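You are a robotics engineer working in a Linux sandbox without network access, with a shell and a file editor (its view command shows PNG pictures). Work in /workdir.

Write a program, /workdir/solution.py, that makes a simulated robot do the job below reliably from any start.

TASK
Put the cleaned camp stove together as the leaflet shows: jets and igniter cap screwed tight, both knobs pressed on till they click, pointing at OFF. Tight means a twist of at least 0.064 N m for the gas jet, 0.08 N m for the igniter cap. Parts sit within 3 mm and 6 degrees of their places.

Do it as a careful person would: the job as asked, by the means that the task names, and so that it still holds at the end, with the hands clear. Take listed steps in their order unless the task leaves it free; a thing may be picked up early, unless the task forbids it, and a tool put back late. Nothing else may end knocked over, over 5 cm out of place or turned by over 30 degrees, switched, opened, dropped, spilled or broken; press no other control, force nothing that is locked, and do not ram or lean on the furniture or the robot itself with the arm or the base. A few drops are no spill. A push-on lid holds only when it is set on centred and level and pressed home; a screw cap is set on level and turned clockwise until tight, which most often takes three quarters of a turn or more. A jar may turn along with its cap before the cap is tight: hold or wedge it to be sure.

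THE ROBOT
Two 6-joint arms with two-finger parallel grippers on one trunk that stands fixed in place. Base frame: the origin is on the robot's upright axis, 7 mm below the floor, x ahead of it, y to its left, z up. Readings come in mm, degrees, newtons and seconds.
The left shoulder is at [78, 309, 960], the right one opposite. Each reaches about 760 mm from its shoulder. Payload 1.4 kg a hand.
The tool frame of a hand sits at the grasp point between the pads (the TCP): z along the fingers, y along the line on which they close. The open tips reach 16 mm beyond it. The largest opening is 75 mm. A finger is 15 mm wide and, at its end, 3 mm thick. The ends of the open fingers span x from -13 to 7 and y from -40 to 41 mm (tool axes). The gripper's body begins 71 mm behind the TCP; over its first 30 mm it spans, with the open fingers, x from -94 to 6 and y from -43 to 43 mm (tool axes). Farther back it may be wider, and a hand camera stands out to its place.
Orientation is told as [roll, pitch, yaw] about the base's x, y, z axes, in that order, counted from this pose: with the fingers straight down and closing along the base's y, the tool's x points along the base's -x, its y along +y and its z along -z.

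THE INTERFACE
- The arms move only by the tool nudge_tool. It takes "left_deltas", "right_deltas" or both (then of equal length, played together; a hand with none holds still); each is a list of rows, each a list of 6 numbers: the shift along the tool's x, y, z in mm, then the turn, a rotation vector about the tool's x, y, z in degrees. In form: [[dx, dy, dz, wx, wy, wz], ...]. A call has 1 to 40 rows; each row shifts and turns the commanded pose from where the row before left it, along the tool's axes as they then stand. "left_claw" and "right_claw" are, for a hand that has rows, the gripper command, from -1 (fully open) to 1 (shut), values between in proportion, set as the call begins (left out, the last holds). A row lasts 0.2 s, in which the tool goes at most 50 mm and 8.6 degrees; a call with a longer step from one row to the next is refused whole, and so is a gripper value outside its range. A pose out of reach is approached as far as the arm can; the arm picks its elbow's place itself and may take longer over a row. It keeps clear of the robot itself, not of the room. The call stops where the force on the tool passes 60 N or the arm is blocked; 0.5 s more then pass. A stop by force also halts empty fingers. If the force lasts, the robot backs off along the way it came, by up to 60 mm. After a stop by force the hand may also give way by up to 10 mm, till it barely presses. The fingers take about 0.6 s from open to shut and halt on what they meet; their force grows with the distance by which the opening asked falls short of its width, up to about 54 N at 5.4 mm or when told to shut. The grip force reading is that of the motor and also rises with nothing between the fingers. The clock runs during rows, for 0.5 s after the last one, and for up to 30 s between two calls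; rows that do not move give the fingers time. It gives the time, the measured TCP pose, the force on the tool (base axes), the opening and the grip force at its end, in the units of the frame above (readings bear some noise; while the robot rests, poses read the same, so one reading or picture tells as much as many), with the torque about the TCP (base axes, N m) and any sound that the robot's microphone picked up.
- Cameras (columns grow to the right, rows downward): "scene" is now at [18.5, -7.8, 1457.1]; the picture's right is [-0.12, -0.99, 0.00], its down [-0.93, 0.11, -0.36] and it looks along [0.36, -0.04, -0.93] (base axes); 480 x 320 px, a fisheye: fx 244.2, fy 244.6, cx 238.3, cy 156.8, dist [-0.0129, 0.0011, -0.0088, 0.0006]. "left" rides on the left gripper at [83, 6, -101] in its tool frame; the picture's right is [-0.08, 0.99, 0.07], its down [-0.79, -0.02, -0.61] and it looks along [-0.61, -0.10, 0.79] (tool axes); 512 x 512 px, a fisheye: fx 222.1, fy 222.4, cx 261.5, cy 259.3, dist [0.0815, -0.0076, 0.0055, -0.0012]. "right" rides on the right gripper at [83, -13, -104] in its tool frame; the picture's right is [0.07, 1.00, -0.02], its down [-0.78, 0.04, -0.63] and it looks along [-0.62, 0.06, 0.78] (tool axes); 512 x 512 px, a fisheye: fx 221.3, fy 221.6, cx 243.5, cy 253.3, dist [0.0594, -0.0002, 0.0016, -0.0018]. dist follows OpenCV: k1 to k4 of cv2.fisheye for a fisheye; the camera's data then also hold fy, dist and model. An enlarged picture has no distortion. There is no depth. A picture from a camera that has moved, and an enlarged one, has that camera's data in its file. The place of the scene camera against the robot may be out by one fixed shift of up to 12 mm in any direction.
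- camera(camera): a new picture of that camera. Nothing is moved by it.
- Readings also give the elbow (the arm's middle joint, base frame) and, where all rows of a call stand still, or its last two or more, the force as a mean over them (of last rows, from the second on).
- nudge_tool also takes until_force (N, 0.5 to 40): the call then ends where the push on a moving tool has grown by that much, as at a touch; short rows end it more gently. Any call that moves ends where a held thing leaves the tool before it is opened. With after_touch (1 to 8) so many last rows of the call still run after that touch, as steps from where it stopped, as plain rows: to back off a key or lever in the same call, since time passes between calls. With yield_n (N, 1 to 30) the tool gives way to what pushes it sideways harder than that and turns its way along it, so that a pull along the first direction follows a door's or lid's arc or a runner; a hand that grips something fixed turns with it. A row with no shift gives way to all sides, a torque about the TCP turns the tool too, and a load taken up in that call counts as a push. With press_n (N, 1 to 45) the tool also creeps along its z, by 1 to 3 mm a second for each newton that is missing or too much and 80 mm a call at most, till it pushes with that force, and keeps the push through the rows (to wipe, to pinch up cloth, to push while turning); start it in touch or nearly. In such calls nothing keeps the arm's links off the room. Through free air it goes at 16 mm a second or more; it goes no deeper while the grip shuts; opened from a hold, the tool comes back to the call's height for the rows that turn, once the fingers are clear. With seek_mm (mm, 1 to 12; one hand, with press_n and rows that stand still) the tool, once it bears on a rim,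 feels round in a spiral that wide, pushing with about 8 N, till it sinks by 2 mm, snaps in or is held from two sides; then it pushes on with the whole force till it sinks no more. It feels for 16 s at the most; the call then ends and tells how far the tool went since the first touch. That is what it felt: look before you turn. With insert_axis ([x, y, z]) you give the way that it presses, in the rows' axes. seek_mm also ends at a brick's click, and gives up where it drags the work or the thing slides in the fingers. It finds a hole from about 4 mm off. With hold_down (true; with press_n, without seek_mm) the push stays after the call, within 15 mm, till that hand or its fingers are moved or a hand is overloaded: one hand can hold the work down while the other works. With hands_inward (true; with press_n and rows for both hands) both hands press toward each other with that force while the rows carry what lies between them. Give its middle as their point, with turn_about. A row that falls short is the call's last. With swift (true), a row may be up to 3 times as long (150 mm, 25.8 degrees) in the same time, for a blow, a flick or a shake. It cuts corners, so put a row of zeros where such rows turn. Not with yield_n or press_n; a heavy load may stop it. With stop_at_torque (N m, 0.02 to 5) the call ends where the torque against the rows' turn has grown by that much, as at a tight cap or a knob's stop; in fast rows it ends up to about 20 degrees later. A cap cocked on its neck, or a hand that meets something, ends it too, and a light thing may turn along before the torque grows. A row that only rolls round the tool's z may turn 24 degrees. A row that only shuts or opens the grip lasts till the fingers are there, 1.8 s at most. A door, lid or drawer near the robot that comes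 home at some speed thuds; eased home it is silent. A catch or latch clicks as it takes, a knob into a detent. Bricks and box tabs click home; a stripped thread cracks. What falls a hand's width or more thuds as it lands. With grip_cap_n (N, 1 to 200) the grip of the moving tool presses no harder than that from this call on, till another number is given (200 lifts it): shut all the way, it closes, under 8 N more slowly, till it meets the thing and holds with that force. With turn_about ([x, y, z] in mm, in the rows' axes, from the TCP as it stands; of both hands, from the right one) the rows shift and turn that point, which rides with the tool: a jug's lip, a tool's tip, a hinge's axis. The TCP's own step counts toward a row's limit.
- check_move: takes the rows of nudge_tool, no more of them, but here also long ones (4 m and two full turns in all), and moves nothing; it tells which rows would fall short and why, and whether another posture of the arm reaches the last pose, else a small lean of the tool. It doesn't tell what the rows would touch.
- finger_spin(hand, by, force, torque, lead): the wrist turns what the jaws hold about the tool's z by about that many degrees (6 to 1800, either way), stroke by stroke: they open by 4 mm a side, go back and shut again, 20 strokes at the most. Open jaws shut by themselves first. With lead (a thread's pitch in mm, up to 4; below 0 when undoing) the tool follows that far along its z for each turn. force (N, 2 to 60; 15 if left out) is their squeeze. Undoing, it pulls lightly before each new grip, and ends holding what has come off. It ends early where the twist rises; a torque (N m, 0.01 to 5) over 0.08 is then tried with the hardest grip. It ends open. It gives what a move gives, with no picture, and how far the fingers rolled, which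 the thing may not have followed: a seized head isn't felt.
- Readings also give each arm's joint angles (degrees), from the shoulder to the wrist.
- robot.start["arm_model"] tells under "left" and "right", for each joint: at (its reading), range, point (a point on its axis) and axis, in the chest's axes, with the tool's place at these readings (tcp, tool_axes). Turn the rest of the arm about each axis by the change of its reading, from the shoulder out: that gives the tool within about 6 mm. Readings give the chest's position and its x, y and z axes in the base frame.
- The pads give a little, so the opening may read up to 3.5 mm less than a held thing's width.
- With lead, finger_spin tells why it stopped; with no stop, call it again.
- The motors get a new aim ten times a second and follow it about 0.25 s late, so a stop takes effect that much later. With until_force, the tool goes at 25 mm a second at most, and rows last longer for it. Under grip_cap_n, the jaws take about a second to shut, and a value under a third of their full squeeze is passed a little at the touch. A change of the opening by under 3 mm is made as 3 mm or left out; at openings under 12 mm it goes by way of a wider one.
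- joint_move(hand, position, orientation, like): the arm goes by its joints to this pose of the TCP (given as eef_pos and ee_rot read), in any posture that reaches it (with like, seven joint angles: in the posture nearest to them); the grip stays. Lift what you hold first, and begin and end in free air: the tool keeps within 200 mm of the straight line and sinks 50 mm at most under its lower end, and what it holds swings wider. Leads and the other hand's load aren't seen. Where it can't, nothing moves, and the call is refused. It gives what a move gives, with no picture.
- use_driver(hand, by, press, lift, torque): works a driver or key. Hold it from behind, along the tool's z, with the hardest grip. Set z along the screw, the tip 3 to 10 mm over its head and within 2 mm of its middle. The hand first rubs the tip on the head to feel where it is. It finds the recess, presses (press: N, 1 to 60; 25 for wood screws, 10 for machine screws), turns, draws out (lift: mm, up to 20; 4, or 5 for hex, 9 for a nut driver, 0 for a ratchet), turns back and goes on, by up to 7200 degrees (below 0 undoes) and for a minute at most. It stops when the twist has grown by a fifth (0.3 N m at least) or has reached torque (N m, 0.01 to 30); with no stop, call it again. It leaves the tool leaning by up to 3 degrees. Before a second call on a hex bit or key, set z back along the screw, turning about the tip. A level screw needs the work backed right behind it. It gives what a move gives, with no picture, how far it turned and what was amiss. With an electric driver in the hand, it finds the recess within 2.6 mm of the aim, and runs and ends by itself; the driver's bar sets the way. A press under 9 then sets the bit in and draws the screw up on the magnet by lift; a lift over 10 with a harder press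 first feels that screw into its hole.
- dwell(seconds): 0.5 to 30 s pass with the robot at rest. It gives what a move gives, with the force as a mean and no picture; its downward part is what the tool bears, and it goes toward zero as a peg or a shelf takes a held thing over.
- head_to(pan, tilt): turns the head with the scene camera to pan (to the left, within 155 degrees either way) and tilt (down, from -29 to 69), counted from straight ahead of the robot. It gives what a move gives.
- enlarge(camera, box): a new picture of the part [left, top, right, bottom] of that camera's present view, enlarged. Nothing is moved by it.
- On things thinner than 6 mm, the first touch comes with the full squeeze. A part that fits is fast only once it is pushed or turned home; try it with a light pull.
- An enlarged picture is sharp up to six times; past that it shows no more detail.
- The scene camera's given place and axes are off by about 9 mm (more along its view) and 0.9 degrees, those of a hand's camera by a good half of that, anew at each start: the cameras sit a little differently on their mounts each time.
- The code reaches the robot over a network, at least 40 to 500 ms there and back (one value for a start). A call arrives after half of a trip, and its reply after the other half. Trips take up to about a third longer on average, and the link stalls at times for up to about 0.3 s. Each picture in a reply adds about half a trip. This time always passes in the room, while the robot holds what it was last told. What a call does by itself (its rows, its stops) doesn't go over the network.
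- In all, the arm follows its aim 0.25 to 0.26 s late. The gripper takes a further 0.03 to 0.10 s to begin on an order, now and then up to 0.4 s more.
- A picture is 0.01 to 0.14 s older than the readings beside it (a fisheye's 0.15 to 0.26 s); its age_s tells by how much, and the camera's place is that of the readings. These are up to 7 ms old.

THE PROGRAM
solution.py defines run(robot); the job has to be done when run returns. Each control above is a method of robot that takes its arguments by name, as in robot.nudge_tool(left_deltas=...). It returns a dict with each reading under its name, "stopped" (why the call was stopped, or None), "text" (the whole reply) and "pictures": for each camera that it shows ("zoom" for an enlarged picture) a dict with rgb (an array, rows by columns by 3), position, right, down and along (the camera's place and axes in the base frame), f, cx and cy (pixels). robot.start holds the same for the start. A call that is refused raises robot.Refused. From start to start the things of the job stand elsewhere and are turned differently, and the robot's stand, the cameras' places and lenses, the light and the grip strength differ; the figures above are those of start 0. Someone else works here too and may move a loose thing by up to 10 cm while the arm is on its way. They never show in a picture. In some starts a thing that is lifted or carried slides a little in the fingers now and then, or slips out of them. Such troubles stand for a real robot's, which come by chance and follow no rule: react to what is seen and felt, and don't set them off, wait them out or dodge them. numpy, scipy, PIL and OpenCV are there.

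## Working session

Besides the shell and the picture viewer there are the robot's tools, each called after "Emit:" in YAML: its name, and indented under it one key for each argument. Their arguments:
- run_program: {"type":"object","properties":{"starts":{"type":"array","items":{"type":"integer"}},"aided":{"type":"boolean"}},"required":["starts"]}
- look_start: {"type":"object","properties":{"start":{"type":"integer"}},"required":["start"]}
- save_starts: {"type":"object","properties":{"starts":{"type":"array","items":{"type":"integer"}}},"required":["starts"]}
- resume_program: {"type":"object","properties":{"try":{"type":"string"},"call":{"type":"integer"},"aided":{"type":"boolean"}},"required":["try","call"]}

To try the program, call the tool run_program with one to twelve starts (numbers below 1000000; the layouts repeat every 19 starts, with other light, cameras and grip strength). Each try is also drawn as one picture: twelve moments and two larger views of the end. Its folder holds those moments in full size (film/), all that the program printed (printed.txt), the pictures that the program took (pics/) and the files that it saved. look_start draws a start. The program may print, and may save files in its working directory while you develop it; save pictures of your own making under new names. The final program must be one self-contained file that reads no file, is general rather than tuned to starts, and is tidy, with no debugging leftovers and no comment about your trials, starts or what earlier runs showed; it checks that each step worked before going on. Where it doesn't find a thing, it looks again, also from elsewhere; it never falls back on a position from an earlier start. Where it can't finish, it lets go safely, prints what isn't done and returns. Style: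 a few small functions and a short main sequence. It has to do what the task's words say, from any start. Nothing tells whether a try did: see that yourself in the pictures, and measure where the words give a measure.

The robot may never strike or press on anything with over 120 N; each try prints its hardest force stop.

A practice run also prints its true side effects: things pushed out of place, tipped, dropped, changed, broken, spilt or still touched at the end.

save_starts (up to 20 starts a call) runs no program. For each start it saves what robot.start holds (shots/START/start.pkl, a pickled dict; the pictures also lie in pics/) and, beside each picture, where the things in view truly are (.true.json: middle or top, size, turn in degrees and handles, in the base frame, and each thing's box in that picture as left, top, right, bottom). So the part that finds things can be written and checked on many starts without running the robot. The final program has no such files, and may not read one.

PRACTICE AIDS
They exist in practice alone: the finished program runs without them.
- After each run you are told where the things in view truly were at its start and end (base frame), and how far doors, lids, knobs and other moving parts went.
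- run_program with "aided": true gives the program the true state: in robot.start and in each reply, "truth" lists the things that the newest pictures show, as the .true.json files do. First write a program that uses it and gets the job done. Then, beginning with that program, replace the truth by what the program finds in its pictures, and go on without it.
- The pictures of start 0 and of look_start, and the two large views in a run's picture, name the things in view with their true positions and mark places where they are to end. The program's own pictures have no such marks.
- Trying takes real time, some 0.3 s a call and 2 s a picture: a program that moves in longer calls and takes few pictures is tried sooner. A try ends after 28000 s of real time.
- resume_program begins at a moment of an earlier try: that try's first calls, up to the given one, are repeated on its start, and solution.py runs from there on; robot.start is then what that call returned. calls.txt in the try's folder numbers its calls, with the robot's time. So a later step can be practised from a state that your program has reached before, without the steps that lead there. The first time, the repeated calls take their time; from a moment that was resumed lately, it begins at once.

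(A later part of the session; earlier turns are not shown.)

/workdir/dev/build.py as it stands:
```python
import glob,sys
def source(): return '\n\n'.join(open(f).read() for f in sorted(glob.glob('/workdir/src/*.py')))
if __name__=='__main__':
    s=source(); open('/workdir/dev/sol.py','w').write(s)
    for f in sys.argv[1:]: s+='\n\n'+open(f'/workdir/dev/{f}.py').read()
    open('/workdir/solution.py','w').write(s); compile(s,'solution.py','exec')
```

```bash
cd /workdir && cat src/f_handle.py
```

```text
# ---------------------------------------------------------------- planning

LEANS = np.arange(0, 45, 5)


@dataclass
class Transfer:
    cost: float
    arm: Arm
    grasp: np.ndarray  # the tool's pose in the part's frame
    turn: np.ndarray  # about the upright, at the goal, as the part's symmetry allows
    spot: np.ndarray = None  # the goal, if it is not the part's home


def strain(arm, poses, openings, points):
    """How awkward each pose of the tool is, with the opening that it needs and the one that it wants.

    The strain is infinite where the pose is out of reach or the hand meets one of the points.
    """
    angles, miss = arm.solve(poses, margin=3)
    slack = np.minimum(angles - arm.offsets - arm.low, arm.high + arm.offsets - angles)
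    costs = np.exp(-slack / (6, 6, 12, 6, 6, 6)) @ (4, 4, 10, 4, 4, 4) + (angles[:, 5] / 70) ** 2
    costs += np.where(miss < 0.5, tilt_of(poses @ FINGERS_DOWN) / 25, np.inf)
    points = points[norm(points - at(poses[0]), axis=1) < 190]
    for i in np.flatnonzero(miss < 0.5):
        needed, wanted = (arm.clearance(poses[i], opening, points) for opening in openings)
        costs[i] += 12 * np.exp(-needed / 2.5) + 6.5 * np.exp(-max(wanted, 0) / 2.5) if needed > -2 else np.inf
    return costs


def easiest_reach(arms, point, openings, obstacles, yaws=range(0, 360, 10), leans=LEANS):
    """The arm and the pose with which the fingertips get to a point most easily."""
    poses = np.array([hand_pose(point, yaw, lean) for lean in leans for yaw in yaws])
    costs = np.array([strain(arm, poses, openings, obstacles) for arm in arms])
    if costs.min() == np.inf:
        raise Trouble("a place is out of reach")
    arm, pose = np.unravel_index(costs.argmin(), costs.shape)
    return arms[arm], poses[pose]


@lru_cache(None)
def grasps(part):
    """The ways to hold a part: the tool's pose in the part's frame for each lean and yaw."""
    yaws = range(0, 360, 90 if part.period == 90 else 10)
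    return np.array([[spin(yaw) @ hand_pose(part.grip_point, 0, lean) for yaw in yaws] for lean in LEANS])


def surroundings(bench, part, pose):
    """The points that the hand has to keep clear of as it holds the part at a pose."""
    def beside(points):
        return points[norm((points - at(pose))[:, :2], axis=1) > part.radius + 1]

    points = bench.obstacles(but=part)
    if part.kind != "pan support" and norm(at(pose) - at(bench.stove @ part.home)) < 12:
        points = beside(points)
    return np.r_[points, beside(apply(pose, part.shape.skin))] if part.kind == "burner head" else points


def grasp_costs(bench, part, pose, play):
    """The strain of holding the part at a pose, by arm, lean and yaw, with the fingers opening by so much play."""
    points = surroundings(bench, part, pose)
    poses, openings = (pose @ grasps(part)).reshape(-1, 4, 4), (part.grip_width + 4, part.grip_width + play)
    return np.reshape([strain(arm, poses, openings, points) for arm in bench.arms], (2, len(LEANS), -1))


def best_transfer(bench, part, taking, putting, spot=None):
    """The arm and the grasp that are easiest at both ends."""
    costs = taking[..., None] + putting[..., None, :]
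    if part.period == 360:
        costs[..., np.eye(costs.shape[-1]) == 0] = np.inf
    arm, lean, take, put = np.unravel_index(costs.argmin(), costs.shape)
    turn = spin(360 * (put - take) / costs.shape[-1])
    return Transfer(costs.min(), bench.arms[arm], grasps(part)[lean, take], turn, spot)


def free_spot(bench, part, yaw, arms):
    """A roomy place on a tray or the stove, handy for the arms, where the part can stand at this yaw."""
    on_tray = list(product(range(-150, 151, 10), range(-100, 101, 10), [TRAY_Z - TABLE_Z]))
    on_stove = list(product(range(-135, 136, 10), [PANEL_Y], [0]))
    spots = np.concatenate([apply(tray, on_tray) for tray in bench.trays])
    obstacles = bench.obstacles(but=part)
    obstacles = obstacles[obstacles[:, 2] > bench.floor(obstacles) + 1, :2]
    outline = apply(spin(yaw), part.shape.skin[::1 + len(part.shape.skin) // 150])
    if part.kind != "pan support":
        spots, outline = np.r_[spots, apply(bench.stove, on_stove)], np.r_[outline, outline[::4] / 3]
    room = KDTree(obstacles).query((spots[:, None] + outline)[..., :2], distance_upper_bound=20)[0].min(axis=1)
    stretch = np.max([np.abs(arm.span(spots) - 400) for arm in arms], axis=0)
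    return shift(*spots[(60 * np.exp(-room / 5) + (stretch / 50) ** 2).argmin()]) @ spin(yaw)


def plan_transfer(bench, part, detour):
    """The part's next transfer: home, or to a stopover for a new grasp or the other hand, if that is worth a detour."""
    taking = grasp_costs(bench, part, part.pose, 14)
    for line in part.vain_grips:
        taking += 15 * (np.abs((part.pose @ grasps(part))[..., 1] @ line) > 0.993)
    putting = grasp_costs(bench, part, bench.stove @ part.home, 9)
    if part.screwed:
        putting = np.max([np.roll(putting, steps, axis=2) for steps in range(5)], axis=0)
    choices = [best_transfer(bench, part, taking, putting)]
    if choices[0].cost > putting.min() + 2 + detour:
        for yaw, arms in product(range(0, part.period or 1, 30), ([bench.nearer_arm(at(part.pose))], bench.arms)):
            spot = free_spot(bench, part, yaw, arms)
            there = grasp_costs(bench, part, spot, 14)
            first = best_transfer(bench, part, taking, there, spot)
            first.cost = np.hypot(first.cost, best_transfer(bench, part, there, putting).cost) + detour
            choices.append(first)
    best = min(choices, key=lambda choice: choice.cost)
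    log("PLAN", part.name, best.arm.name, round(choices[0].cost, 1), round(best.cost, 1), tool_numbers(part.pose @ best.grasp).round(), "HOME" if best.spot is None else "STOPOVER", tool_numbers((bench.stove @ part.home if best.spot is None else best.spot) @ best.turn @ best.grasp).round())
    if best.cost == np.inf:
        raise Trouble(f"no grasp brings the {part.name} to its place")
    return best


# ---------------------------------------------------------------- handling

FOUND = 0.45  # the least share of a part's outline that counts as seeing it
CONFIRMED = 0.27  # the same where its place is well known
BLURS = np.array([12, 8, 4, 2, 1, 0.5, 0.25])
THREAD = 3 * 360


def travel(bench, arm, goal, load=((0, 0, 16),), **options):
    """Go up, across and down to a pose, with the load's points over everything and clear of the leaflet."""
    def aloft(pose, margin):
        points = apply(pose, load)
        back = min(0, bench.headroom(points) - margin) * bench.leaflet[:3, 0]
        return back, max(0, bench.obstacles()[:, 2].max() + 30 + 4 * arm.weight - points[:, 2].min()) * UP

    back, rise = aloft(arm.pose, 50)
    up, over = shift(*back + rise) @ arm.pose, shift(*np.add(*aloft(goal, 28))) @ goal
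    descent = [shift(*share * (at(over) - at(goal))) @ goal for share in (1, 1, 0.4, 0.2, 0.07, 0, 0)]
    for stage in ([shift(*back + rise / 2) @ arm.pose, up], descent):
        arm.move(*stage, **options)
        log("stage", at(stage[-1]) - at(arm.forward(arm.aim)), at(arm.forward(arm.aim)) - at(arm.pose))
        if norm(at(arm.forward(arm.aim)) - at(arm.pose)) > 30:
            raise Trouble(f"the {arm.name} hand is held up on its way")


def trace_part(view, part, pose, doubt, turn):
    """The part's pose in a view, expected within so many mm and degrees of a pose, else looked for farther off."""
    middle, blurs = apply(pose, (0, 0, part.height / 2)), np.array([5, 3, 2, 1, 0.5, 0.25])
    near, score = hunt([view], part.shape, pose, (doubt, doubt, doubt, 1, 1, turn), blurs[blurs <= doubt], middle, 5)
    if score < 0.6:
        spread = (9, 9, 7, 5, 5, 25 if part.kind == "gas knob" else 6)
        far, far_score = hunt([view], part.shape, pose, spread, blurs, middle, 20)
        if far_score > max(score, FOUND) + 0.08:
            return far
    if score < (FOUND if doubt > 3 else CONFIRMED):
        raise Trouble(f"the {part.name} is not where it was expected")
    return near


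def sight(bench, part, pose, doubt=3):
    """Set the part's pose by the hand camera. Gives the view."""
    view = part.arm.close_view(apply(pose, (0, 0, part.height / 2)), 1.6 * part.radius + 12 + 2 * doubt)
    view.blockers += bench.things(but=part)
    part.pose = trace_part(view, part, pose, doubt, 0.7 * doubt)
    return view


def sight_stove(bench, arm, point, radius):
    """Set the stove's pose by a wide view of the hand camera and a close view of a point. Gives the close view."""
    def attempt(pose, spread, blur, tries):
        bench.stove = levelled(pose)
        for view in views:
            view.blockers[1:] = bench.placed()
        return hunt(views, STOVE_TOP, bench.stove, spread, BLURS[BLURS <= blur], point, tries)

    expected, near, far = bench.stove, (3.5, 3.5, 3.5, 0.4, 0.4, 0.8), (11, 11, 8, 1, 1, 4)
    for blur, tries, enough in ((12, 12, 0.5), (4, 40, FOUND)):
        views = [arm.wide_view(), arm.close_view(point, radius)]
        stove, score = attempt(expected, near, blur=4, tries=1)
        if score < 0.6 or norm(at(stove) - at(expected)) > 5:
            other, other_score = attempt(expected, far, blur, tries)
            stove, score = attempt(other if other_score > score else stove, near, blur=2, tries=5)
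        if score > enough:
            bench.stove = stove
            return views[1]
    bench.stove = expected
    raise Trouble("the stove is not where it was expected")


def inspect(bench, part, at_home=False):
    """Set the poses of the stove and of a part over it from the same pictures. Gives the view of the part."""
    if at_home:
        part.pose = bench.stove @ part.home
    view = sight_stove(bench, part.arm, apply(part.pose, (0, 0, part.height / 4)), 1.3 * part.radius + 24)
    view.blockers[1:] = bench.things(but=part)
    turn = 8 if at_home and part.kind == "gas knob" else 2
    part.pose = trace_part(view, part, bench.stove @ part.home if at_home else part.pose, 3, turn)
    return view


def misplacement(bench, part):
    """How far the part is from its home: aside, above, and in degrees of tilt or turn."""
    pose = inv(bench.stove @ part.home) @ part.pose
    turn = wrap(yaw_of(pose), part.period) if part.period else 0
    return norm(at(pose)[:2]), at(pose)[2], np.hypot(turn, tilt_of(pose))


def tell_side(bench, part):
    """See by the hand camera which side of the part is up."""
    def likelihood(shape):
        pose, _ = hunt([view], shape, part.pose, (7, 7, 7, 2, 2, 5), BLURS[2:], tries=8)
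        return evidence(view, shape, pose, 0.3)

    view = part.arm.close_view(at(part.pose), part.radius + 35)
    view.blockers += bench.things(but=part)
    log("side", part.name, [round(likelihood(s)) for s in part.sides])
    part.shape = max(part.sides, key=likelihood)


def approach(bench, part, grasp):
    """Bring the open hand over the part and see how it stands."""
    planned = part.pose
    bench.clear(but=part.arm)
    travel(bench, part.arm, shift(0, 0, part.grip_depth + 20) @ planned @ grasp, opening=75)
    if part.kind in REVERSIBLE:
        tell_side(bench, part)
    orient(sight(bench, part, planned, doubt=7), part)
    if part.period and abs(yaw_of(inv(planned) @ part.pose)) > 20:
        raise Trouble(f"the {part.name} is turned another way")


def grip(bench, part, grasp):
    """Lower the fingers round the part and shut them."""
    arm = part.arm
    aim, miss, obstacles = levelled(part.pose) @ grasp, np.zeros(3), surroundings(bench, part, part.pose)
    opening = max(part.grip_width + np.arange(6, 15, 2),
                  key=lambda width: min((width - part.grip_width) / 2, arm.clearance(aim, width, obstacles) + 2))
    part.vain_grips.append(aim[:, 1])
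    arm.move(shift(0, 0, part.grip_depth + 5) @ aim, step=8, opening=opening, rest=1)
    for _ in range(6):
        arm.move(shift(0, 0, 5 + 1.6 * max(0, -miss[2])) @ aim, aim, step=5, rest=1)
        sight(bench, part, levelled(part.pose))
        miss = at(levelled(part.pose) @ grasp) - at(arm.pose)
        log("seen", part.name, error(part, part.pose), "to go", miss)
        if norm(miss) < 2.6:
            break
        aim = shift(*0.6 * miss) @ aim
    if norm(miss) > 5:
        raise Trouble(f"the fingers do not get round the {part.name}")
    arm.follow([], rest=4, opening=0)
    if not arm.holds(part):
        raise Trouble(f"the fingers have not shut on the {part.name} alone")
    part.vain_grips, arm.heard = [], ""


def pull_off(part):
    """Pull harder and harder on a gripped knob until it is heard to come off."""
    arm, start = part.arm, part.arm.aim
    try:
        for force in range(3, 22, 3):
            arm.glide(arm.pushing(start, force * np.array([-0.15, 0, 1])), 2, rest=1)
            log("pull", force, at(arm.pose), at(arm.forward(arm.aim)), ft(arm))
            if "pop" in arm.heard:
                return
        raise Trouble(f"the {part.name} does not come off again")
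    finally:
        arm.glide(start, 6, rest=2)


def lift(bench, part):
    """Pull lightly on the gripped part. Tells whether it comes up, or else is fast in its place already."""
    arm, start = part.arm, part.arm.pose
    arm.weight = part.weight
    arm.move(shift(0, 0, 30) @ start, step=10, rest=2)
    aside, _, askew = misplacement(bench, part)
    if part.rest > 0 and aside < 15 and norm(at(arm.pose) - at(start)) < 12:
        if part.screwed or askew < 2.5:
            return False
        pull_off(part)
    if not arm.holds(part):
        raise Trouble(f"the {part.name} is not in the hand")
    if part.weight:
        arm.weigh()
    part.pose = arm.pose @ inv(start) @ part.pose
    sight(bench, part, part.pose)
    log("held", arm.opening, error(part, part.pose), "rose", at(arm.pose) - at(start))
    return True


def carry(bench, part, goal):
    """Take the held part to a pose."""
    held = inv(part.arm.pose) @ part.pose
    try:
        travel(bench, part.arm, goal @ inv(held), apply(held, part.shape.skin), step=30)
    finally:
        part.pose = part.arm.pose @ held


def lower(part, goal, height):
    """Bring the held part down on a pose from so high above it, and press it on lightly."""
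    arm = part.arm
    held, lag = inv(arm.pose) @ part.pose, 0.9 * np.clip(arm.aim - arm.angles, -3, 3)
    path = arm.route([shift(0, 0, height) @ goal @ inv(held), goal @ inv(held)], step=4, angles=arm.angles) + lag
    arm.follow([*path, *np.linspace(path[-1], arm.pushing(path[-1], -3 * UP), 4)[1:]], rest=1)
    part.pose = arm.pose @ held


def let_go(part):
    """Open the fingers and raise them over the part; over a knob so far that the camera sees its arrow."""
    part.arm.release(part.grip_width + 9, part.grip_depth + (36 if part.kind == "gas knob" else 14))


def set_down(bench, part, spot):
    carry(bench, part, shift(0, 0, 12) @ spot)
    lower(part, spot, 6)
    part.pose = levelled(part.pose)
    part.pose[2, 3] = spot[2, 3]
    let_go(part)


def plan_meeting(bench, part, taker, held):
    """The held part's pose in the air between the hands, and a grasp from its other side, across the first."""
    middle = shift(420, 0, bench.level + 220) @ twist([0, 0, 0, -90 * np.sign(taker.pivots[0, 1]), 0, 0])
    poses = np.array([middle @ twist([0, 0, 0, *tilt, 0]) @ spin(yaw)
                      for tilt in product((-20, 0, 20), repeat=2) for yaw in range(0, 360, 15)])
    across = [hand_pose(part.grip_point, bearing(inv(held)[:, 1]) + yaw, 15) for yaw in (0, 180)]
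    costs = strain(part.arm, poses @ inv(held), (75, 75), bench.obstacles()) \
        + [strain(taker, poses @ grasp, (75, 75), bench.obstacles()) for grasp in across]
    if costs.min() == np.inf:
        raise Trouble(f"the hands cannot meet to turn the {part.name} over")
    grasp, pose = np.unravel_index(costs.argmin(), costs.shape)
    log("MEET", costs.min(), part.arm.solve(poses[pose] @ inv(held))[0], taker.solve(poses[pose] @ across[grasp])[0])
    return poses[pose], across[grasp]


def take_over(part, taker, pose, grasp):
    """Close in, by sight, on the part that the other hand holds out near a pose, and grip it."""
    lag = 0
    for gap, rows in ((70, 14), (35, 4), (20, 3), (0, 4)):
        taker.glide(taker.solve(pose @ shift(0, 0, gap) @ grasp)[0] + lag, rows, rest=2, opening=75)
        lag = 0.8 * (taker.aim - taker.angles)
        view = taker.close_view(at(pose), part.radius + 25 + gap / 2)
        pose, score = hunt([view], part.sides[0], pose, (9, 9, 9, 2, 2, 4), BLURS[BLURS < 3 + gap / 10])
        log("meet", gap, score, untwist(inv(pose @ grasp) @ taker.pose))
        if score < FOUND:
            raise Trouble(f"the {taker.name} hand does not see the {part.name}")
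    taker.follow([], rest=4, opening=0)
    if not taker.holds(part):
        raise Trouble(f"the {taker.name} hand has not taken the {part.name}")


def turn_over(bench, part):
    """Pass a part that is held upside down to the other hand, which sets it down the right way up."""
    giver, taker = sorted(bench.arms, key=lambda arm: arm is not part.arm)
    lifted, flip = inv(giver.pose) @ part.pose, twist([0, 0, part.height, *180 * unit(np.array([1, 1, 0]))])
    pose, grasp = plan_meeting(bench, part, taker, lifted @ flip)
    try:
        bench.clear()
        giver.glide(giver.solve(pose @ inv(lifted @ flip))[0], 16)
        take_over(part, taker, pose, grasp)
        part.arm, part.shape, lifted = taker, part.sides[0], inv(grasp)
    finally:
        empty = giver if part.arm is taker else taker
        empty.follow([], rest=4, opening=75)
        empty.glide(empty.solve(empty.pose @ shift(0, 0, -50), empty.aim)[0], 5)
        for arm in (empty, part.arm):
            arm.glide(arm.solve(arm.aside)[0], 16)
        part.pose = part.arm.pose @ lifted
    set_down(bench, part, free_spot(bench, part, yaw_of(part.pose), [taker]))


def seat(bench, part, turn):
    """Set the held part on its home, lifting and correcting until it has dropped in."""
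    arm, target, bias = part.arm, shift(0, 0, part.rest) @ part.home @ turn, np.zeros(3)
    clear = part.entry - part.rest + 4
    carry(bench, part, bench.stove @ shift(0, 0, clear + 9) @ target)
    for attempt in range(10):
        inspect(bench, part)
        log("hover", rel(bench, part, turn))
        lower(part, shift(*bias) @ bench.stove @ target, clear)
        inspect(bench, part)
        log("lowered", rel(bench, part, turn), ft(arm))
        aside, above, askew = misplacement(bench, part)
        play = min(1.5 + 0.15 * attempt, 2.2) if part.kind == "burner cap" else part.slack
        if aside < play and above < max(part.rest + 1.7, 3) and askew < 3:
            return
        bias += (at(bench.stove @ target) - at(part.pose)) * (0.4, 0.4, 0)
        held = inv(arm.pose) @ part.pose
        over = [shift(*bias) @ bench.stove @ shift(0, 0, clear + extra) @ target @ inv(held) for extra in (14, 6)]
        arm.move(shift(0, 0, 6) @ arm.pose, *over, step=10, rest=1)
        part.pose = arm.pose @ held
    raise Trouble(f"the {part.name} does not drop into its place")


def widest_stroke(bench, part):
    """Joint angles along the longest clockwise swing of the hand about the part that keeps the arm near one posture."""
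    home = bench.stove @ part.home
    free = grasp_costs(bench, part, home, 8)[bench.arms.index(part.arm)] < 10
    runs = [(np.roll(row[::-1], first + 1).argmin(), -lean, first)
            for lean, row in enumerate(free) for first in range(len(row))]
    length, lean, first = max(runs)
    if length < 4:
        raise Trouble(f"there is no room to turn the {part.name}")
    spare = max(0, length - 19) // 2
    home[:3, 3] = *at(part.pose)[:2], at(home)[2] - part.deeper
    stroke = part.arm.solve(home @ grasps(part)[-lean, first - np.arange(spare, length - spare)])[0]
    return stroke[np.abs(stroke - stroke[len(stroke) // 2])[:, :5].max(axis=1) < 27]


def swing_back(part, stroke):
    """Open the fingers, from above if they have slipped off the part, and swing them to the start of the stroke."""
    arm = part.arm
    if arm.opening < part.grip_width - 3.5:
        part.deeper = min(part.deeper + 2, 3.5)
        with suppress(Trouble):
            arm.move(shift(0, 0, part.grip_depth + 12) @ arm.pose, step=10)
        arm.follow([], rest=1, opening=part.grip_width + 8)
    here = np.abs(stroke[:, 5] - arm.angles[5]).argmin()
    onto = arm.route([arm.forward(stroke[here])], angles=arm.angles)
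    arm.follow([arm.angles] * 2 + [*onto, *stroke[:here:2][::-1]], rest=2, opening=part.grip_width + 8, swift=True)


def regrip(bench, part, stroke, squeeze):
    """Swing back along a stroke, see where the part now stands and grip it afresh. Gives the next stroke."""
    for _ in range(3):
        swing_back(part, stroke[2:])
        inspect(bench, part, at_home=True)
        log("regrip", rel(bench, part))
        stroke = widest_stroke(bench, part)
        swing_back(part, stroke)
        log("shut", probe(bench, part, stroke))
        with suppress(Trouble):
            part.arm.follow([], rest=4, opening=0, squeeze=squeeze)
        if part.arm.holds(part):
            return stroke
    raise Trouble(f"the fingers miss the {part.name}")


def run_down(bench, part):
    """Start the held part on its thread and spin it most of the way down."""
    arm = part.arm
    start = arm.route([about(at(part.pose), spin(-yaw)) @ arm.pose for yaw in range(5, 41, 5)], angles=arm.angles)
    with suppress(Trouble):
        arm.follow(arm.pushing(start, -3 * UP))
    stroke, steps_left = widest_stroke(bench, part), (THREAD - 60) // 10
    log("stroke", len(stroke), tool_numbers(arm.forward(stroke[0])), tool_numbers(arm.forward(stroke[-1])))
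    while steps_left > 3:
        stroke = regrip(bench, part, stroke, MILD_SQUEEZE)
        with suppress(Trouble):
            arm.follow(stroke[1:steps_left + 1], swift=True)
        steps_left -= len(stroke) - 1


def twists_along(part, stroke, limit=np.inf):
    """The twists against the hand, about the part's axis, along a stroke that ends where they pass a limit."""
    arm, twists = part.arm, []
    offs = [apply(inv(arm.forward(stroke[0])), at(arm.pose))[0]]  # dev
    for angles in stroke[2::2]:
        arm.follow([angles], rest=2)
        lever = (at(arm.pose) - at(part.pose)) / 1000
        twists.append((arm.reading("moment") + np.cross(lever, arm.reading("force")))[2])
        offs.append(apply(inv(arm.forward(angles)), at(arm.pose))[0])  # dev
        if len(twists) > 1 and np.mean(twists[-2:]) > limit:
            break
    log("twist", np.array(twists), "off", np.round(offs), arm.opening)
    return twists


def tighten(bench, part):
    """Turn the part on until the fingers slip on it with enough twist, in more than one fresh grip."""
    arm, needed = part.arm, TIGHT[part.kind]
    stroke, felt = widest_stroke(bench, part), [0] * 6
    swing_back(part, stroke)
    friction = np.mean(twists_along(part, stroke[:13]))
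    for count in range(14 + THREAD // (10 * len(stroke))):
        stroke = regrip(bench, part, stroke, squeeze=380 / part.radius + 2 * count)
        down = misplacement(bench, part)[1] < 1.2
        with suppress(Trouble):
            felt += twists_along(part, stroke, friction + 0.7 * needed)
            if down and arm.holds(part) and min(np.median(felt[-6:]), np.mean(felt[-2:])) > friction + needed:
                return
    raise Trouble(f"the {part.name} does not get tight")


def touch(arm, pose):
    """Set the fingertips down on what lies at a pose, correcting the aim in the air first."""
    aim = pose
    for height in (7, 5, *[-2] * 7):
        arm.move(shift(0, 0, height + 10) @ aim, shift(0, 0, height) @ aim, step=4, rest=1)
        miss = at(pose) + max(height, 0) * UP - at(arm.pose)
        log("on top", miss)
        if height < 0 and norm(miss[:2]) < 1.6 and miss[2] > -3:
            break
        aim = shift(*0.6 * miss) @ aim
    if norm(miss[:2]) > 3:
        raise Trouble(f"the {arm.name} fingertips do not land where they should")


def press_on(bench, part):
    """Press the knob down with the shut fingertips until it is heard to click."""
    arm, top = easiest_reach([part.arm], apply(part.pose, part.height * UP), (0, 0), bench.obstacles(but=part))
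    arm.move(shift(0, 0, 18) @ top, shift(0, 0, 10) @ top, step=7, opening=0, rest=3)
    try:
        touch(arm, top)
        resting = arm.aim
        for force in range(12, 59, 5):
            arm.press(resting, force)
            log("press", force, at(arm.pose) - at(top), arm.reading("force"))
            if arm.clicked:
                log("snap at", force, ft(arm))
                return
        raise Trouble(f"the {part.name} does not click")
    finally:
        arm.glide(arm.solve(top, arm.angles)[0], 7)
        arm.move(shift(0, 0, 16) @ top, step=8, rest=1, opening=45)
```

```bash
cd /workdir && cat src/e_survey.py
```

```text
# ------------------------------------------------------------------ survey

BENCH = np.array([560.0, 0.0, 800.0])
GLANCES = [(0, 52), (20, 45), (-20, 60)]
PLAINEST_FIRST = ["igniter cap", "pan support", "flame ring", "burner cap", "gas knob", "burner head", "gas jet"]
LOOKS = [  # bearing beside the stove, distance short of it, height over it, yaw towards it, added lean
    (0, 110, 150, 0, 0), (14, 70, 120, -45, 0), (6, 40, 70, -25, 15), (0, 20, 50, 0, 10),
    (-6, 40, 70, 25, 15), (-14, 70, 120, 45, 0), (0, 190, 60, 0, 0),
]


class Bench:
    """The robot's cameras and arms, and what it knows of the stove, the trays and the parts."""

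    def __init__(self, robot):
        self.head, self.arms = Head(robot), [Arm(robot, "left"), Arm(robot, "right")]
        self.stove, self.leaflet, self.trays, self.parts = None, None, [], list_parts()
        self.level = BENCH[2]  # of the stove's top

    def placed(self, but=None):
        """The shapes and poses of the parts."""
        return [(part.shape, self.stove @ part.home if part.done else part.pose)
                for part in self.parts if part is not but and part.pose is not None]

    def things(self, but=None):
        return [(STOVE, self.stove), *((TRAY_WALLS, tray) for tray in self.trays), *self.placed(but)]

    def obstacles(self, but=None):
        return np.concatenate([apply(pose, shape.skin) for shape, pose in self.things(but)])

    def floor(self, points):
        """The height of the stove's top, of a tray's bottom or of the table, whichever is under each point."""
        over = [(np.abs(apply(inv(pose), points)[..., :2]) < half).all(axis=-1) for pose, half in
                [(self.stove @ shift(0, -31), (167, 106)), *((tray, (177, 127)) for tray in self.trays)]]
        return at(self.stove)[2] + np.select(over, (0, TRAY_Z, TRAY_Z), TABLE_Z)

    def headroom(self, points):
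        """How far the points stay in front of the leaflet's shelf, which overhangs the table."""
        return -apply(inv(self.leaflet), points)[:, 0].max()

    def nearer_arm(self, point):
        return min(self.arms, key=lambda arm: arm.span(point))

    def clear(self, but=None):
        for arm in self.arms:
            if arm is not but:
                arm.park()


def find_stove(bench):
    """The stove's pose by the scene camera, from its green control panel."""
    middle, guess = shift(0, -PANEL_Y), shift(*BENCH[:2], bench.level)
    spread = (15, 15, 15, 1, 1, 2) if bench.stove is None else (15, 15, 0.01, 0.01, 0.01, 2)
    for pan, tilt in GLANCES:
        bench.head.face(pan, tilt)
        overview = bench.head.close_view(BENCH, 420)
        for _, panel in sweep(overview, PANEL, guess @ middle, 330, 12, range(0, 180, 6), count=3):
            _, panel = sweep(overview, PANEL, panel, 16, 3, range(-6, 7))[0]
            view, fits = bench.head.close_view(apply(panel, (0, PANEL_Y, 0)), 250), []
            for pose in (panel, panel @ inv(middle) @ spin(180) @ middle):
                view.blockers = [(part.shape, pose @ part.home) for part in bench.parts if part.done]
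                fits.append(hunt([view], STOVE, pose, spread, (12, 8, 5, 3, 2, 1), tries=4))
            stove, score = max(fits, key=lambda item: item[1])
            log("stove", [round(s, 2) for _, s in fits])
            if score > 0.52:
                return stove
    raise Trouble("the stove is not in sight")


def find_oblong(head, shape, guess):
    """The pose of a tray or the leaflet, which stand about square to the robot, near a point."""
    view = head.close_view(guess + shape.skin.mean(axis=0), 310)
    _, pose = sweep(view, shape, shift(*guess), 100, 6, np.arange(-12, 12.1, 1.5), margin=9)[0]
    return levelled(hunt([view], shape, pose, (5, 5, 0.1, 0.1, 0.1, 2), (5, 3, 2), tries=6)[0])


def turned_to_arrow(view, knob):
    """The knob's pose with its arrow where the picture is brightest."""
    poses = [knob @ spin(yaw) for yaw in range(0, 360, 5)]
    shaft = np.linspace(ARROW[:2].mean(axis=0), ARROW[2], 8)[1:-2]
    return poses[lookup(view.rgb, [view.project(apply(pose, shaft)) for pose in poses]).sum(axis=(1, 2)).argmax()]


def orient(view, part):
    """Turn the pose of a part with an ear or an arrow if the picture clearly shows that elsewhere."""
    if part.period == 360:
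        yaw = max(range(0, 360, 3), key=lambda a: evidence(view, part.shape, part.pose @ spin(a), 0.7) + 6 * (a == 0))
        part.pose = part.pose @ spin(yaw)


def spot(bench, view, part, around, reach):
    """Where within reach of a pose, on its level and clear of the other parts, the part stands: (score, pose)."""
    coarse = range(0, 90, 5) if part.period == 90 else (0,)
    fine = {0: (0,), 90: range(-3, 4), 360: range(0, 360, 10)}[part.period]
    taken = np.concatenate([np.zeros((1, 3))] + [apply(pose, shape.skin) for shape, pose in bench.placed(but=part)])

    def vacant(points):
        return (KDTree(taken[:, :2]).query(points[:, :2])[0] > max(0.7 * part.radius, 10)) \
            & (np.abs(bench.floor(points) - points[:, 2]) < 8)

    found = []
    for _, pose in sweep(view, part.shape, around, reach, 4, coarse, margin=2.5, count=4, allowed=vacant):
        tinted, pose = sweep(view, part.shape, pose, 4, 1, fine, margin=2)[0]
        if part.kind == "gas knob":
            pose = turned_to_arrow(view, pose)
        pose, outlined = fit([view], part.shape, pose, (3, 3, 0.1, 0.1, 0.1, 5), (2, 1.2, 0.8))
        found.append((tinted + outlined, levelled(pose)))
    return max(found, key=lambda item: item[0])


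def find_part(bench, part, tray_views):
    """Look for a part where it was, then on the trays, then everywhere from several sides: (pose, view)."""
    def places():
        yield [(view, tray @ shift(0, 0, TRAY_Z - TABLE_Z), 172) for view, tray in zip(tray_views, bench.trays)]
        for pan, tilt in GLANCES:
            bench.head.face(pan, tilt)
            floors = [bench.stove, bench.stove @ shift(0, 0, TABLE_Z), *bench.trays]
            yield [(bench.head.close_view(at(floor), 280), floor, 230) for floor in floors]

    if part.pose is not None:
        last, home = levelled(part.pose), at(bench.stove @ part.home)
        last[:3, 3] = home if norm(at(last) - home) < 25 else (*last[:2, 3], bench.floor(at(last)))
        view = bench.head.close_view(at(last), 150)
        view.blockers = bench.things(but=part)
        pose, score = hunt([view], part.shape, last, (3, 3, 0.1, 0.1, 0.1, 5), (3, 2, 1.2, 0.8), tries=5)
        log("again", part.name, round(score, 2), error(part, pose))
        if score > 0.55:
            return levelled(pose), view
    for group in places():
        score, pose, view = max(((*spot(bench, view, part, floor, reach), view) for view, floor, reach in group),
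                                key=lambda item: item[0])
        log("spot", part.name, round(score, 2), error(part, pose))
        if score > 1.12:
            return pose, view
    raise Trouble(f"the {part.name} is not in sight")


def survey(bench):
    """Find the stove, the trays and the loose parts by the scene camera."""
    bench.clear()
    stove = find_stove(bench)
    if bench.stove is None:
        upright = twist([0, 0, 0, *np.degrees(np.cross(stove[:3, 2], UP))])
        bench.head.correction = about(at(bench.head.eye()), upright)
        stove = bench.head.correction @ stove
        bench.level = at(stove)[2]
        log(anchor(stove))
    bench.stove = levelled(stove)
    _, y, z = apply(stove, (0, -20, 0))
    bench.leaflet = find_oblong(bench.head, LEAFLET, (BENCH[0] + 190, y, z + LEAFLET_Z))
    bench.trays = [find_oblong(bench.head, TRAY, (BENCH[0], y + aside, z + TABLE_Z)) for aside in (310, -310)]
    tray_views = [bench.head.close_view(at(tray), 240) for tray in bench.trays]
    for part in sorted(bench.parts, key=lambda part: (PLAINEST_FIRST.index(part.kind), -part.radius)):
        if not part.done:
            part.pose, view = find_part(bench, part, tray_views)
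            orient(view, part)


def sort_twins(bench):
    """Of two equal parts, give each the place that is handier for the arm on its side."""
    def stretch(parts, poses):
        return max(bench.nearer_arm(at(pose)).span(at(bench.stove @ part.home)) for part, pose in zip(parts, poses))

    for kind in ("gas jet", "pan support", "gas knob"):
        a, b = (part for part in bench.parts if part.kind == kind)
        a.pose, b.pose = min([(a.pose, b.pose), (b.pose, a.pose)], key=lambda poses: stretch((a, b), poses))


# ------------------------------------------------------------- calibration

def adjust(arm, sightings, stove):
    """Set the joint offsets, camera tilt and base pose that best explain how the arm saw the stove."""
    def misfit(x):
        arm.offsets, arm.mount = x[:6], twist([0, 0, 0, *x[6:9]]) @ arm.seen_mount
        arm.base = about(arm.pivots[0], twist(x[9:]))
        gaps = [untwist(inv(arm.forward(read + arm.offsets) @ arm.mount) @ stove @ inv(seen))
                for read, seen in sightings]
        return np.r_[np.ravel(gaps / np.repeat((0.8, 0.15), 3)), x / np.repeat((3, 3, 0.4, 14, 0.4), 3)]

    misfit(least_squares(misfit, np.zeros(15), loss="soft_l1", f_scale=2).x)


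def lookout(arm, middle, aside, short, height, yaw, more_lean):
    """A pose within reach from which the hand camera has the stove's middle in front of the fingers."""
    heading = arm.heading(middle) + aside
    for span in np.arange(arm.span(middle) - short, 200, -15):
        point = apply(shift(*arm.pivots[0, :2]) @ spin(heading), (span, 0, middle[2] + height))
        lean = bearing((height + 110, norm((middle - point)[:2]) + 100)) - 33 + more_lean
        pose = hand_pose(point, heading + yaw, min(lean, 40))
        if arm.solve(pose, margin=20)[1] < 1:
            break
    return pose


def mount_by_fingers(views, told_mount, opening):
    """The camera's pose on the tool, from where the fingers are in its pictures."""
    fingers, line = hand_shape(opening), np.arange(-15, 15.1, 1.5)
    for view in views:
        view.pose, view.blockers = told_mount, []
    poses = np.array([shift(*move) for move in product(line, repeat=3)])
    start = poses[sum(contrast(view, fingers, poses, 1.5) for view in views).argmax()]
    pose, _ = fit(views, fingers, np.eye(4), (4, 4, 4, 0.1, 0.1, 0.1), (2, 1, 0.5, 0.2), at(told_mount), start)
    return inv(pose) @ told_mount


def calibrate(arm, stove):
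    """Learn the arm's errors from views of the stove, and its camera's place from its fingers."""
    sightings, views = [], []
    for look in LOOKS:
        arm.move(lookout(arm, apply(stove, (0, -30, 0)), *look), opening=75, rest=1)
        views.append(arm.wide_view())
        eye = views[-1].pose
        seen, score = hunt(views[-1:], STOVE, stove, (14, 14, 14, 3, 3, 3), (12, 8, 5, 3, 2, 1, 0.5), at(eye),
                           tries=4 if len(sightings) > 1 else 16)
        if score > 0.53:
            sightings.append((arm.read, inv(eye) @ seen))
            adjust(arm, sightings, stove)
    if len(sightings) < 4:
        raise Trouble(f"the {arm.name} hand's camera does not make out the stove")
    arm.seen_mount = mount_by_fingers(views, arm.told_mount, arm.opening)
    adjust(arm, sightings, stove)
    arm.park()
```

```bash
cd /workdir && cat src/d_arm.py && python3 dev/build.py x_dev x_a && cat dev/x_a.py dev/S2 dev/T
```

```text
# --------------------------------------------------------------------- arm

JOINTS = [0, 1, 3, 4, 5, 6]
STRAIGHT_ELBOW = 14.0
FRICTION_LAG = np.array([0.25, 0.7, 0.15, 0.25, 0.3, 0.25])
STIFFNESS = np.array([80, 80, 80, 10, 10, 10])  # N m per radian
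CAMERA_RADIUS = 26
MILD_SQUEEZE, FULL_SQUEEZE = 28, 200


class Camera:
    """Takes pictures; a subclass tells where the camera truly is and what blocks its sight."""

    def __init__(self, robot, name):
        self.robot, self.name, self.heard = robot, name, ""
        self.picture = robot.start["pictures"][name]

    def call(self, control, **arguments):
        reply = getattr(self.robot, control)(**arguments)
        self.heard += str(reply.get("heard") or "")
        return reply

    def wide_view(self):
        self.picture = self.call("camera", camera=self.name)["pictures"][self.name]
        return self.view(self.picture)

    def close_view(self, point, radius):
        """An enlarged picture of what lies within the radius of a point."""
        wide = View(self.picture, self.eye())
        rows, columns = wide.rgb.shape[:2]
        half = np.clip(wide.focal[0] * radius / norm(point - at(wide.pose)), 36, 150)
        u, v = np.clip(wide.project(point), half, (columns - half, rows - half))
        box = [int(edge) for edge in (u - half, v - half, u + half, v + half)]
        return self.view(self.call("enlarge", camera=self.name, box=box)["pictures"]["zoom"])


class Head(Camera):
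    """The scene camera."""

    def __init__(self, robot):
        super().__init__(robot, "scene")
        self.correction = np.eye(4)

    def eye(self):
        return self.correction @ camera_pose(self.picture)

    def view(self, picture):
        return View(picture, self.correction @ camera_pose(picture))

    def face(self, pan, tilt):
        self.call("head_to", pan=pan, tilt=tilt)
        return self.wide_view()


class Arm(Camera):
    """An arm with its hand camera. Joint angles are true ones: the readings plus the offsets."""

    def __init__(self, robot, name):
        super().__init__(robot, name)
        self.reply = robot.start
        model = robot.start["arm_model"][name]
        chest = shift(*robot.start["chest position"])
        self.zero = np.array(model["at"])[JOINTS]
        self.low, self.high = np.array(model["range"])[JOINTS].T
        self.low[2] = STRAIGHT_ELBOW + 12
        self.pivots = apply(chest, model["point"])[JOINTS]
        self.axes = unit(np.array(model["axis"])[JOINTS])
        self.screws = np.zeros((6, 4, 4))
        self.screws[:, :3, :3] = np.cross(np.eye(3), self.axes[:, None])
        self.screws[:, :3, 3] = np.cross(self.pivots, self.axes)
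        self.rest = chest @ shift(*model["tcp"])
        self.rest[:3, :3] = Rotation.from_matrix(np.transpose(model["tool_axes"])).as_matrix()
        self.aside = hand_pose(self.pivots[0] * (0, 1.6, 0) + (270, 0, 960), 0, 0)
        self.base = np.eye(4)
        self.offsets = self.lead = self.sag = np.zeros(6)
        self.weight = 0
        self.read = self.sent = self.zero
        self.told_mount = self.seen_mount = self.mount = inv(self.told_pose()) @ camera_pose(self.picture)

    def reading(self, name):
        return np.array(self.reply[f"{self.name}_{name}"])

    def told_pose(self):
        return tool_pose(np.r_[self.reading("eef_pos"), self.reading("ee_rot")])

    def chain(self, angles):
        """The tool's pose and its rates of shift and turn with each joint, per radian. Takes stacks too."""
        turns = np.radians(angles - self.zero)[..., None, None]
        links = np.eye(4) + np.sin(turns) * self.screws + (1 - np.cos(turns)) * (self.screws @ self.screws)
        frames = np.stack(list(accumulate(np.moveaxis(links, -3, 0), np.matmul)), axis=-3)
        pose, frames = self.base @ frames[..., -1, :, :] @ self.rest, (self.base @ frames)[..., :3, :]
        axes = np.einsum("...jab,jb->...ja", frames[..., :3], self.axes)
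        pivots = np.einsum("...jab,jb->...ja", frames[..., :3], self.pivots) + frames[..., 3]
        return pose, np.concatenate([np.cross(axes, at(pose)[..., None, :] - pivots), axes], -1).swapaxes(-1, -2)

    def forward(self, angles):
        return self.chain(angles)[0]

    def solve(self, goal, angles=(0, 40, 80, 50, 90, 0), margin=2.0):
        """The joint angles that come nearest to a pose, in position first, and their miss. Takes stacks too."""
        low, high = self.low + self.offsets + margin, self.high + self.offsets - margin
        angles = np.zeros(goal.shape[:-2] + (6,)) + angles
        for _ in range(30):
            pose, rates = self.chain(angles)
            rates[..., 3:, :] *= 60
            turn = Rotation.from_matrix((goal @ inv(pose))[..., :3, :3]).as_rotvec()
            miss = np.concatenate([at(goal) - at(pose), 60 * turn], -1)
            damping = (30 + 60 * norm(miss, axis=-1)[..., None, None]) * np.eye(6)
            for _ in range(3):
                back = rates.swapaxes(-1, -2)
                step = np.degrees(np.linalg.solve(back @ rates + damping, back @ miss[..., None])[..., 0])
                rates = rates * np.where(step > 0, angles < high, angles > low)[..., None, :]
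            step *= 20 / np.abs(step).max(axis=-1, keepdims=True, initial=20)
            angles = np.clip(angles + step, low, high)
            if np.abs(step).max() < 0.003:
                break
        return angles, norm(miss, axis=-1)

    def note(self, told):
        self.read = self.solve(self.base @ told, self.reading("joint angles")[JOINTS], margin=-20)[0]

    @property
    def angles(self):
        return self.read + self.offsets

    @property
    def aim(self):
        return self.sent + self.offsets - self.lead - self.sag

    @property
    def pose(self):
        return self.forward(self.angles)

    @property
    def opening(self):
        return float(self.reading("opening"))

    @property
    def clicked(self):
        """Whether a push fit was heard to go home, and not to come off again."""
        return max(self.heard.rfind("snap"), self.heard.rfind("click")) > self.heard.rfind("pop")

    def eye(self):
        return self.pose @ self.mount

    def view(self, picture):
        self.note(camera_pose(picture) @ inv(self.told_mount))
        return View(picture, self.eye(), [(hand_shape(round(self.opening, 1)), self.pose)])

    def follow(self, path, rest=0, opening=None, squeeze=FULL_SQUEEZE, swift=False):
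        """Go through joint angles, one row each, and rest for some rows."""
        rows, options = [], {"swift": swift}
        for angles in path:
            self.lead = np.clip(self.lead + 5 * (angles - self.aim), -FRICTION_LAG, FRICTION_LAG)
            self.sag = self.pushing(angles, self.weight * UP) - angles
            before, self.sent = self.sent, angles - self.offsets + self.lead + self.sag
            rows += self._rows(before, self.sent, 3 if swift else 1)
        rows += [[0.0] * 6] * rest
        if opening is not None:
            options.update({f"{self.name}_claw": float(np.clip(1 - opening / 37.5, -1, 1)), "grip_cap_n": squeeze})
        for first in range(0, len(rows), 40):
            self.reply = self.call("nudge_tool", **{f"{self.name}_deltas": rows[first:first + 40]}, **options)
            self.note(self.told_pose())
            if self.reply["stopped"] or "short" in self.reply["text"]:
                reason, goal = self.reply["stopped"], self.forward(self.aim)
                self.halt()
                if reason or norm(untwist(inv(goal) @ self.pose)) > 20:
                    raise Trouble(reason or "a pose was out of reach")
                return

    def _rows(self, start, end, speed):
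        row = untwist(inv(self.forward(start)) @ self.forward(end))
        elbow = abs(end[2] - start[2]) / max(end[2], self.low[2])
        if max(norm(row[:3]) / 49, norm(row[3:]) / 8.5, 6 * elbow) < speed:
            return [row.tolist()]
        return self._rows(start, (start + end) / 2, speed) + self._rows((start + end) / 2, end, speed)

    def halt(self):
        """Command the arm to where it is, so that its command is known again."""
        self.sent, self.lead, self.sag = self.read, np.zeros(6), np.zeros(6)
        with suppress(self.robot.Refused):
            self.reply = self.call("joint_move", hand=self.name, position=self.reading("eef_pos").tolist(),
                                   orientation=self.reading("ee_rot").tolist(),
                                   like=self.reading("joint angles").tolist())
        self.note(self.told_pose())

    def route(self, goals, step=40.0, turn=8.0, angles=None):
        """Joint angles along straight lines through poses, a step of so many mm or degrees apart."""
        angles = self.aim if angles is None else angles
        path, stops = [], [tool_numbers(pose) for pose in (self.forward(angles), *goals)]
        for start, end in zip(stops, stops[1:]):
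            count = int(max(norm((end - start)[:3]) / step, norm((end - start)[3:]) / turn)) + 1
            for numbers in np.linspace(start, end, count + 1)[1:]:
                angles = self.solve(tool_pose(numbers), angles)[0]
                path.append(angles)

    def move(self, *goals, step=40.0, **options):
        self.follow(self.route(goals, step), **options)

    def glide(self, angles, rows, **options):
        self.follow(np.linspace(self.aim, angles, rows + 1)[1:], **options)

    def pushing(self, angles, force):
        """The aim that makes the tool push with a force where it is held up at these angles."""
        return angles + np.degrees(force @ self.chain(angles)[1][..., :3, :] / 1000 / STIFFNESS)

    def press(self, angles, force):
        """Give one short firm push downwards. In a long one the soft arm would count as blocked."""
        with suppress(Trouble):
            self.follow([self.pushing(angles, -share * force * UP) for share in (0.7, 1, 1, 0.7, 0.4)], swift=True)

    def weigh(self):
        """Learn from the tool's sagging what it bears."""
        aimed, firmer = (at(self.forward(aim))[2] for aim in (self.aim, self.pushing(self.aim, UP)))
        self.weight += (aimed - at(self.pose)[2]) / (firmer - aimed)
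        log("weight", self.weight, at(self.forward(self.aim)) - at(self.pose))

    def release(self, opening, rise):
        """Relax, open the fingers and draw them up."""
        self.weight = 0
        with suppress(Trouble):
            self.glide(self.angles, 2)
        self.follow([*[self.aim] * 4, *self.route([shift(0, 0, rise) @ self.pose], step=8)], rest=1, opening=opening)

    def holds(self, part):
        return -3.5 < self.opening - part.grip_width < 0.5

    def clearance(self, pose, opening, points):
        """How near the fingers or the camera would come to any of the points."""
        local = (points - at(pose)) @ pose[:3, :3]
        beside = np.r_[local[(local[:, 2] < 36) & (np.abs(local[:, :2] + (30, 0)) < 85).all(axis=1)], [(0, 0, 50)]]
        return min(norm(local - at(self.mount), axis=1).min(initial=np.inf) - CAMERA_RADIUS,
                   hand_shape(round(opening), filled=True).distance(beside))

    def park(self):
        """Lift the hand and take it aside, out of the scene camera's sight of the bench."""
        if norm(at(self.aside) - at(self.pose)) > 40:
            self.move(shift(0, 0, max(0, at(self.aside)[2] - 40 - at(self.pose)[2])) @ self.pose, self.aside)

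    def heading(self, point):
        return bearing(point - self.pivots[0])

    def span(self, point):
        return norm((point - apply(self.base, self.pivots[0]))[..., :2], axis=-1)


def tool_pose(numbers):
    """The pose for x, y, z, roll, pitch and yaw as the robot tells them."""
    return twist([*numbers[:3], *Rotation.from_euler("xyz", numbers[3:], True).as_rotvec(True)]) @ FINGERS_DOWN


def tool_numbers(pose):
    return np.r_[at(pose), Rotation.from_matrix((pose @ FINGERS_DOWN)[:3, :3]).as_euler("xyz", True)]


def hand_pose(point, yaw, lean):
    """The tool's pose with the lowest edge of its fingertips at a point, leaning away from its camera."""
    turn = spin(yaw) @ twist([0, 0, 0, 0, -lean, 0]) @ FINGERS_DOWN
    middle, lowest = apply(turn, (0.3 + lean / 11, 0, 16)), apply(turn, (7, 0, 16))
    return shift(*(point - np.r_[middle[:2], lowest[2]])) @ turn
_run=run
def run(robot):
    pickle.dump(robot.start,open('start.pkl','wb')); _run(Spy(robot))
#!/bin/bash
# S2 run-prefix : troubles only
for d in /workdir/runs/$1*; do echo == $(basename $d) "hovers $(grep -c hover $d/log.txt) stopovers $(grep -c STOPOVER $d/log.txt)"; grep "TROUBLE\|TEXT\|REFUSED" $d/log.txt | grep -v "heard: snap$" | sed 's/  */ /g; s/; the commanded pose is now the measured one//; s/ TEXT nudge_tool//; s/ t[0-9]*\]/]/; s/ hand out of reach, approached as far as the arm can//' | cut -c1-140; done
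#!/usr/bin/env python3
import re,glob,sys
for f in sorted(glob.glob(f'/workdir/runs/{sys.argv[1]}*/log.txt')):
    s=f.split('/')[-2]+' '
    for l in open(f):
        m=re.search(r'(lowered|tight|LEFT).*true \[(.*?)\]',l)
        if m:
            y=float(m[2].split()[-1])
            if m[1]=='lowered': y0=y
            elif m[1]=='LEFT' and ('jet' in l or 'igniter' in l): s+=f'{(y-y0+180)%360-180:.0f} '
    print(s)
```

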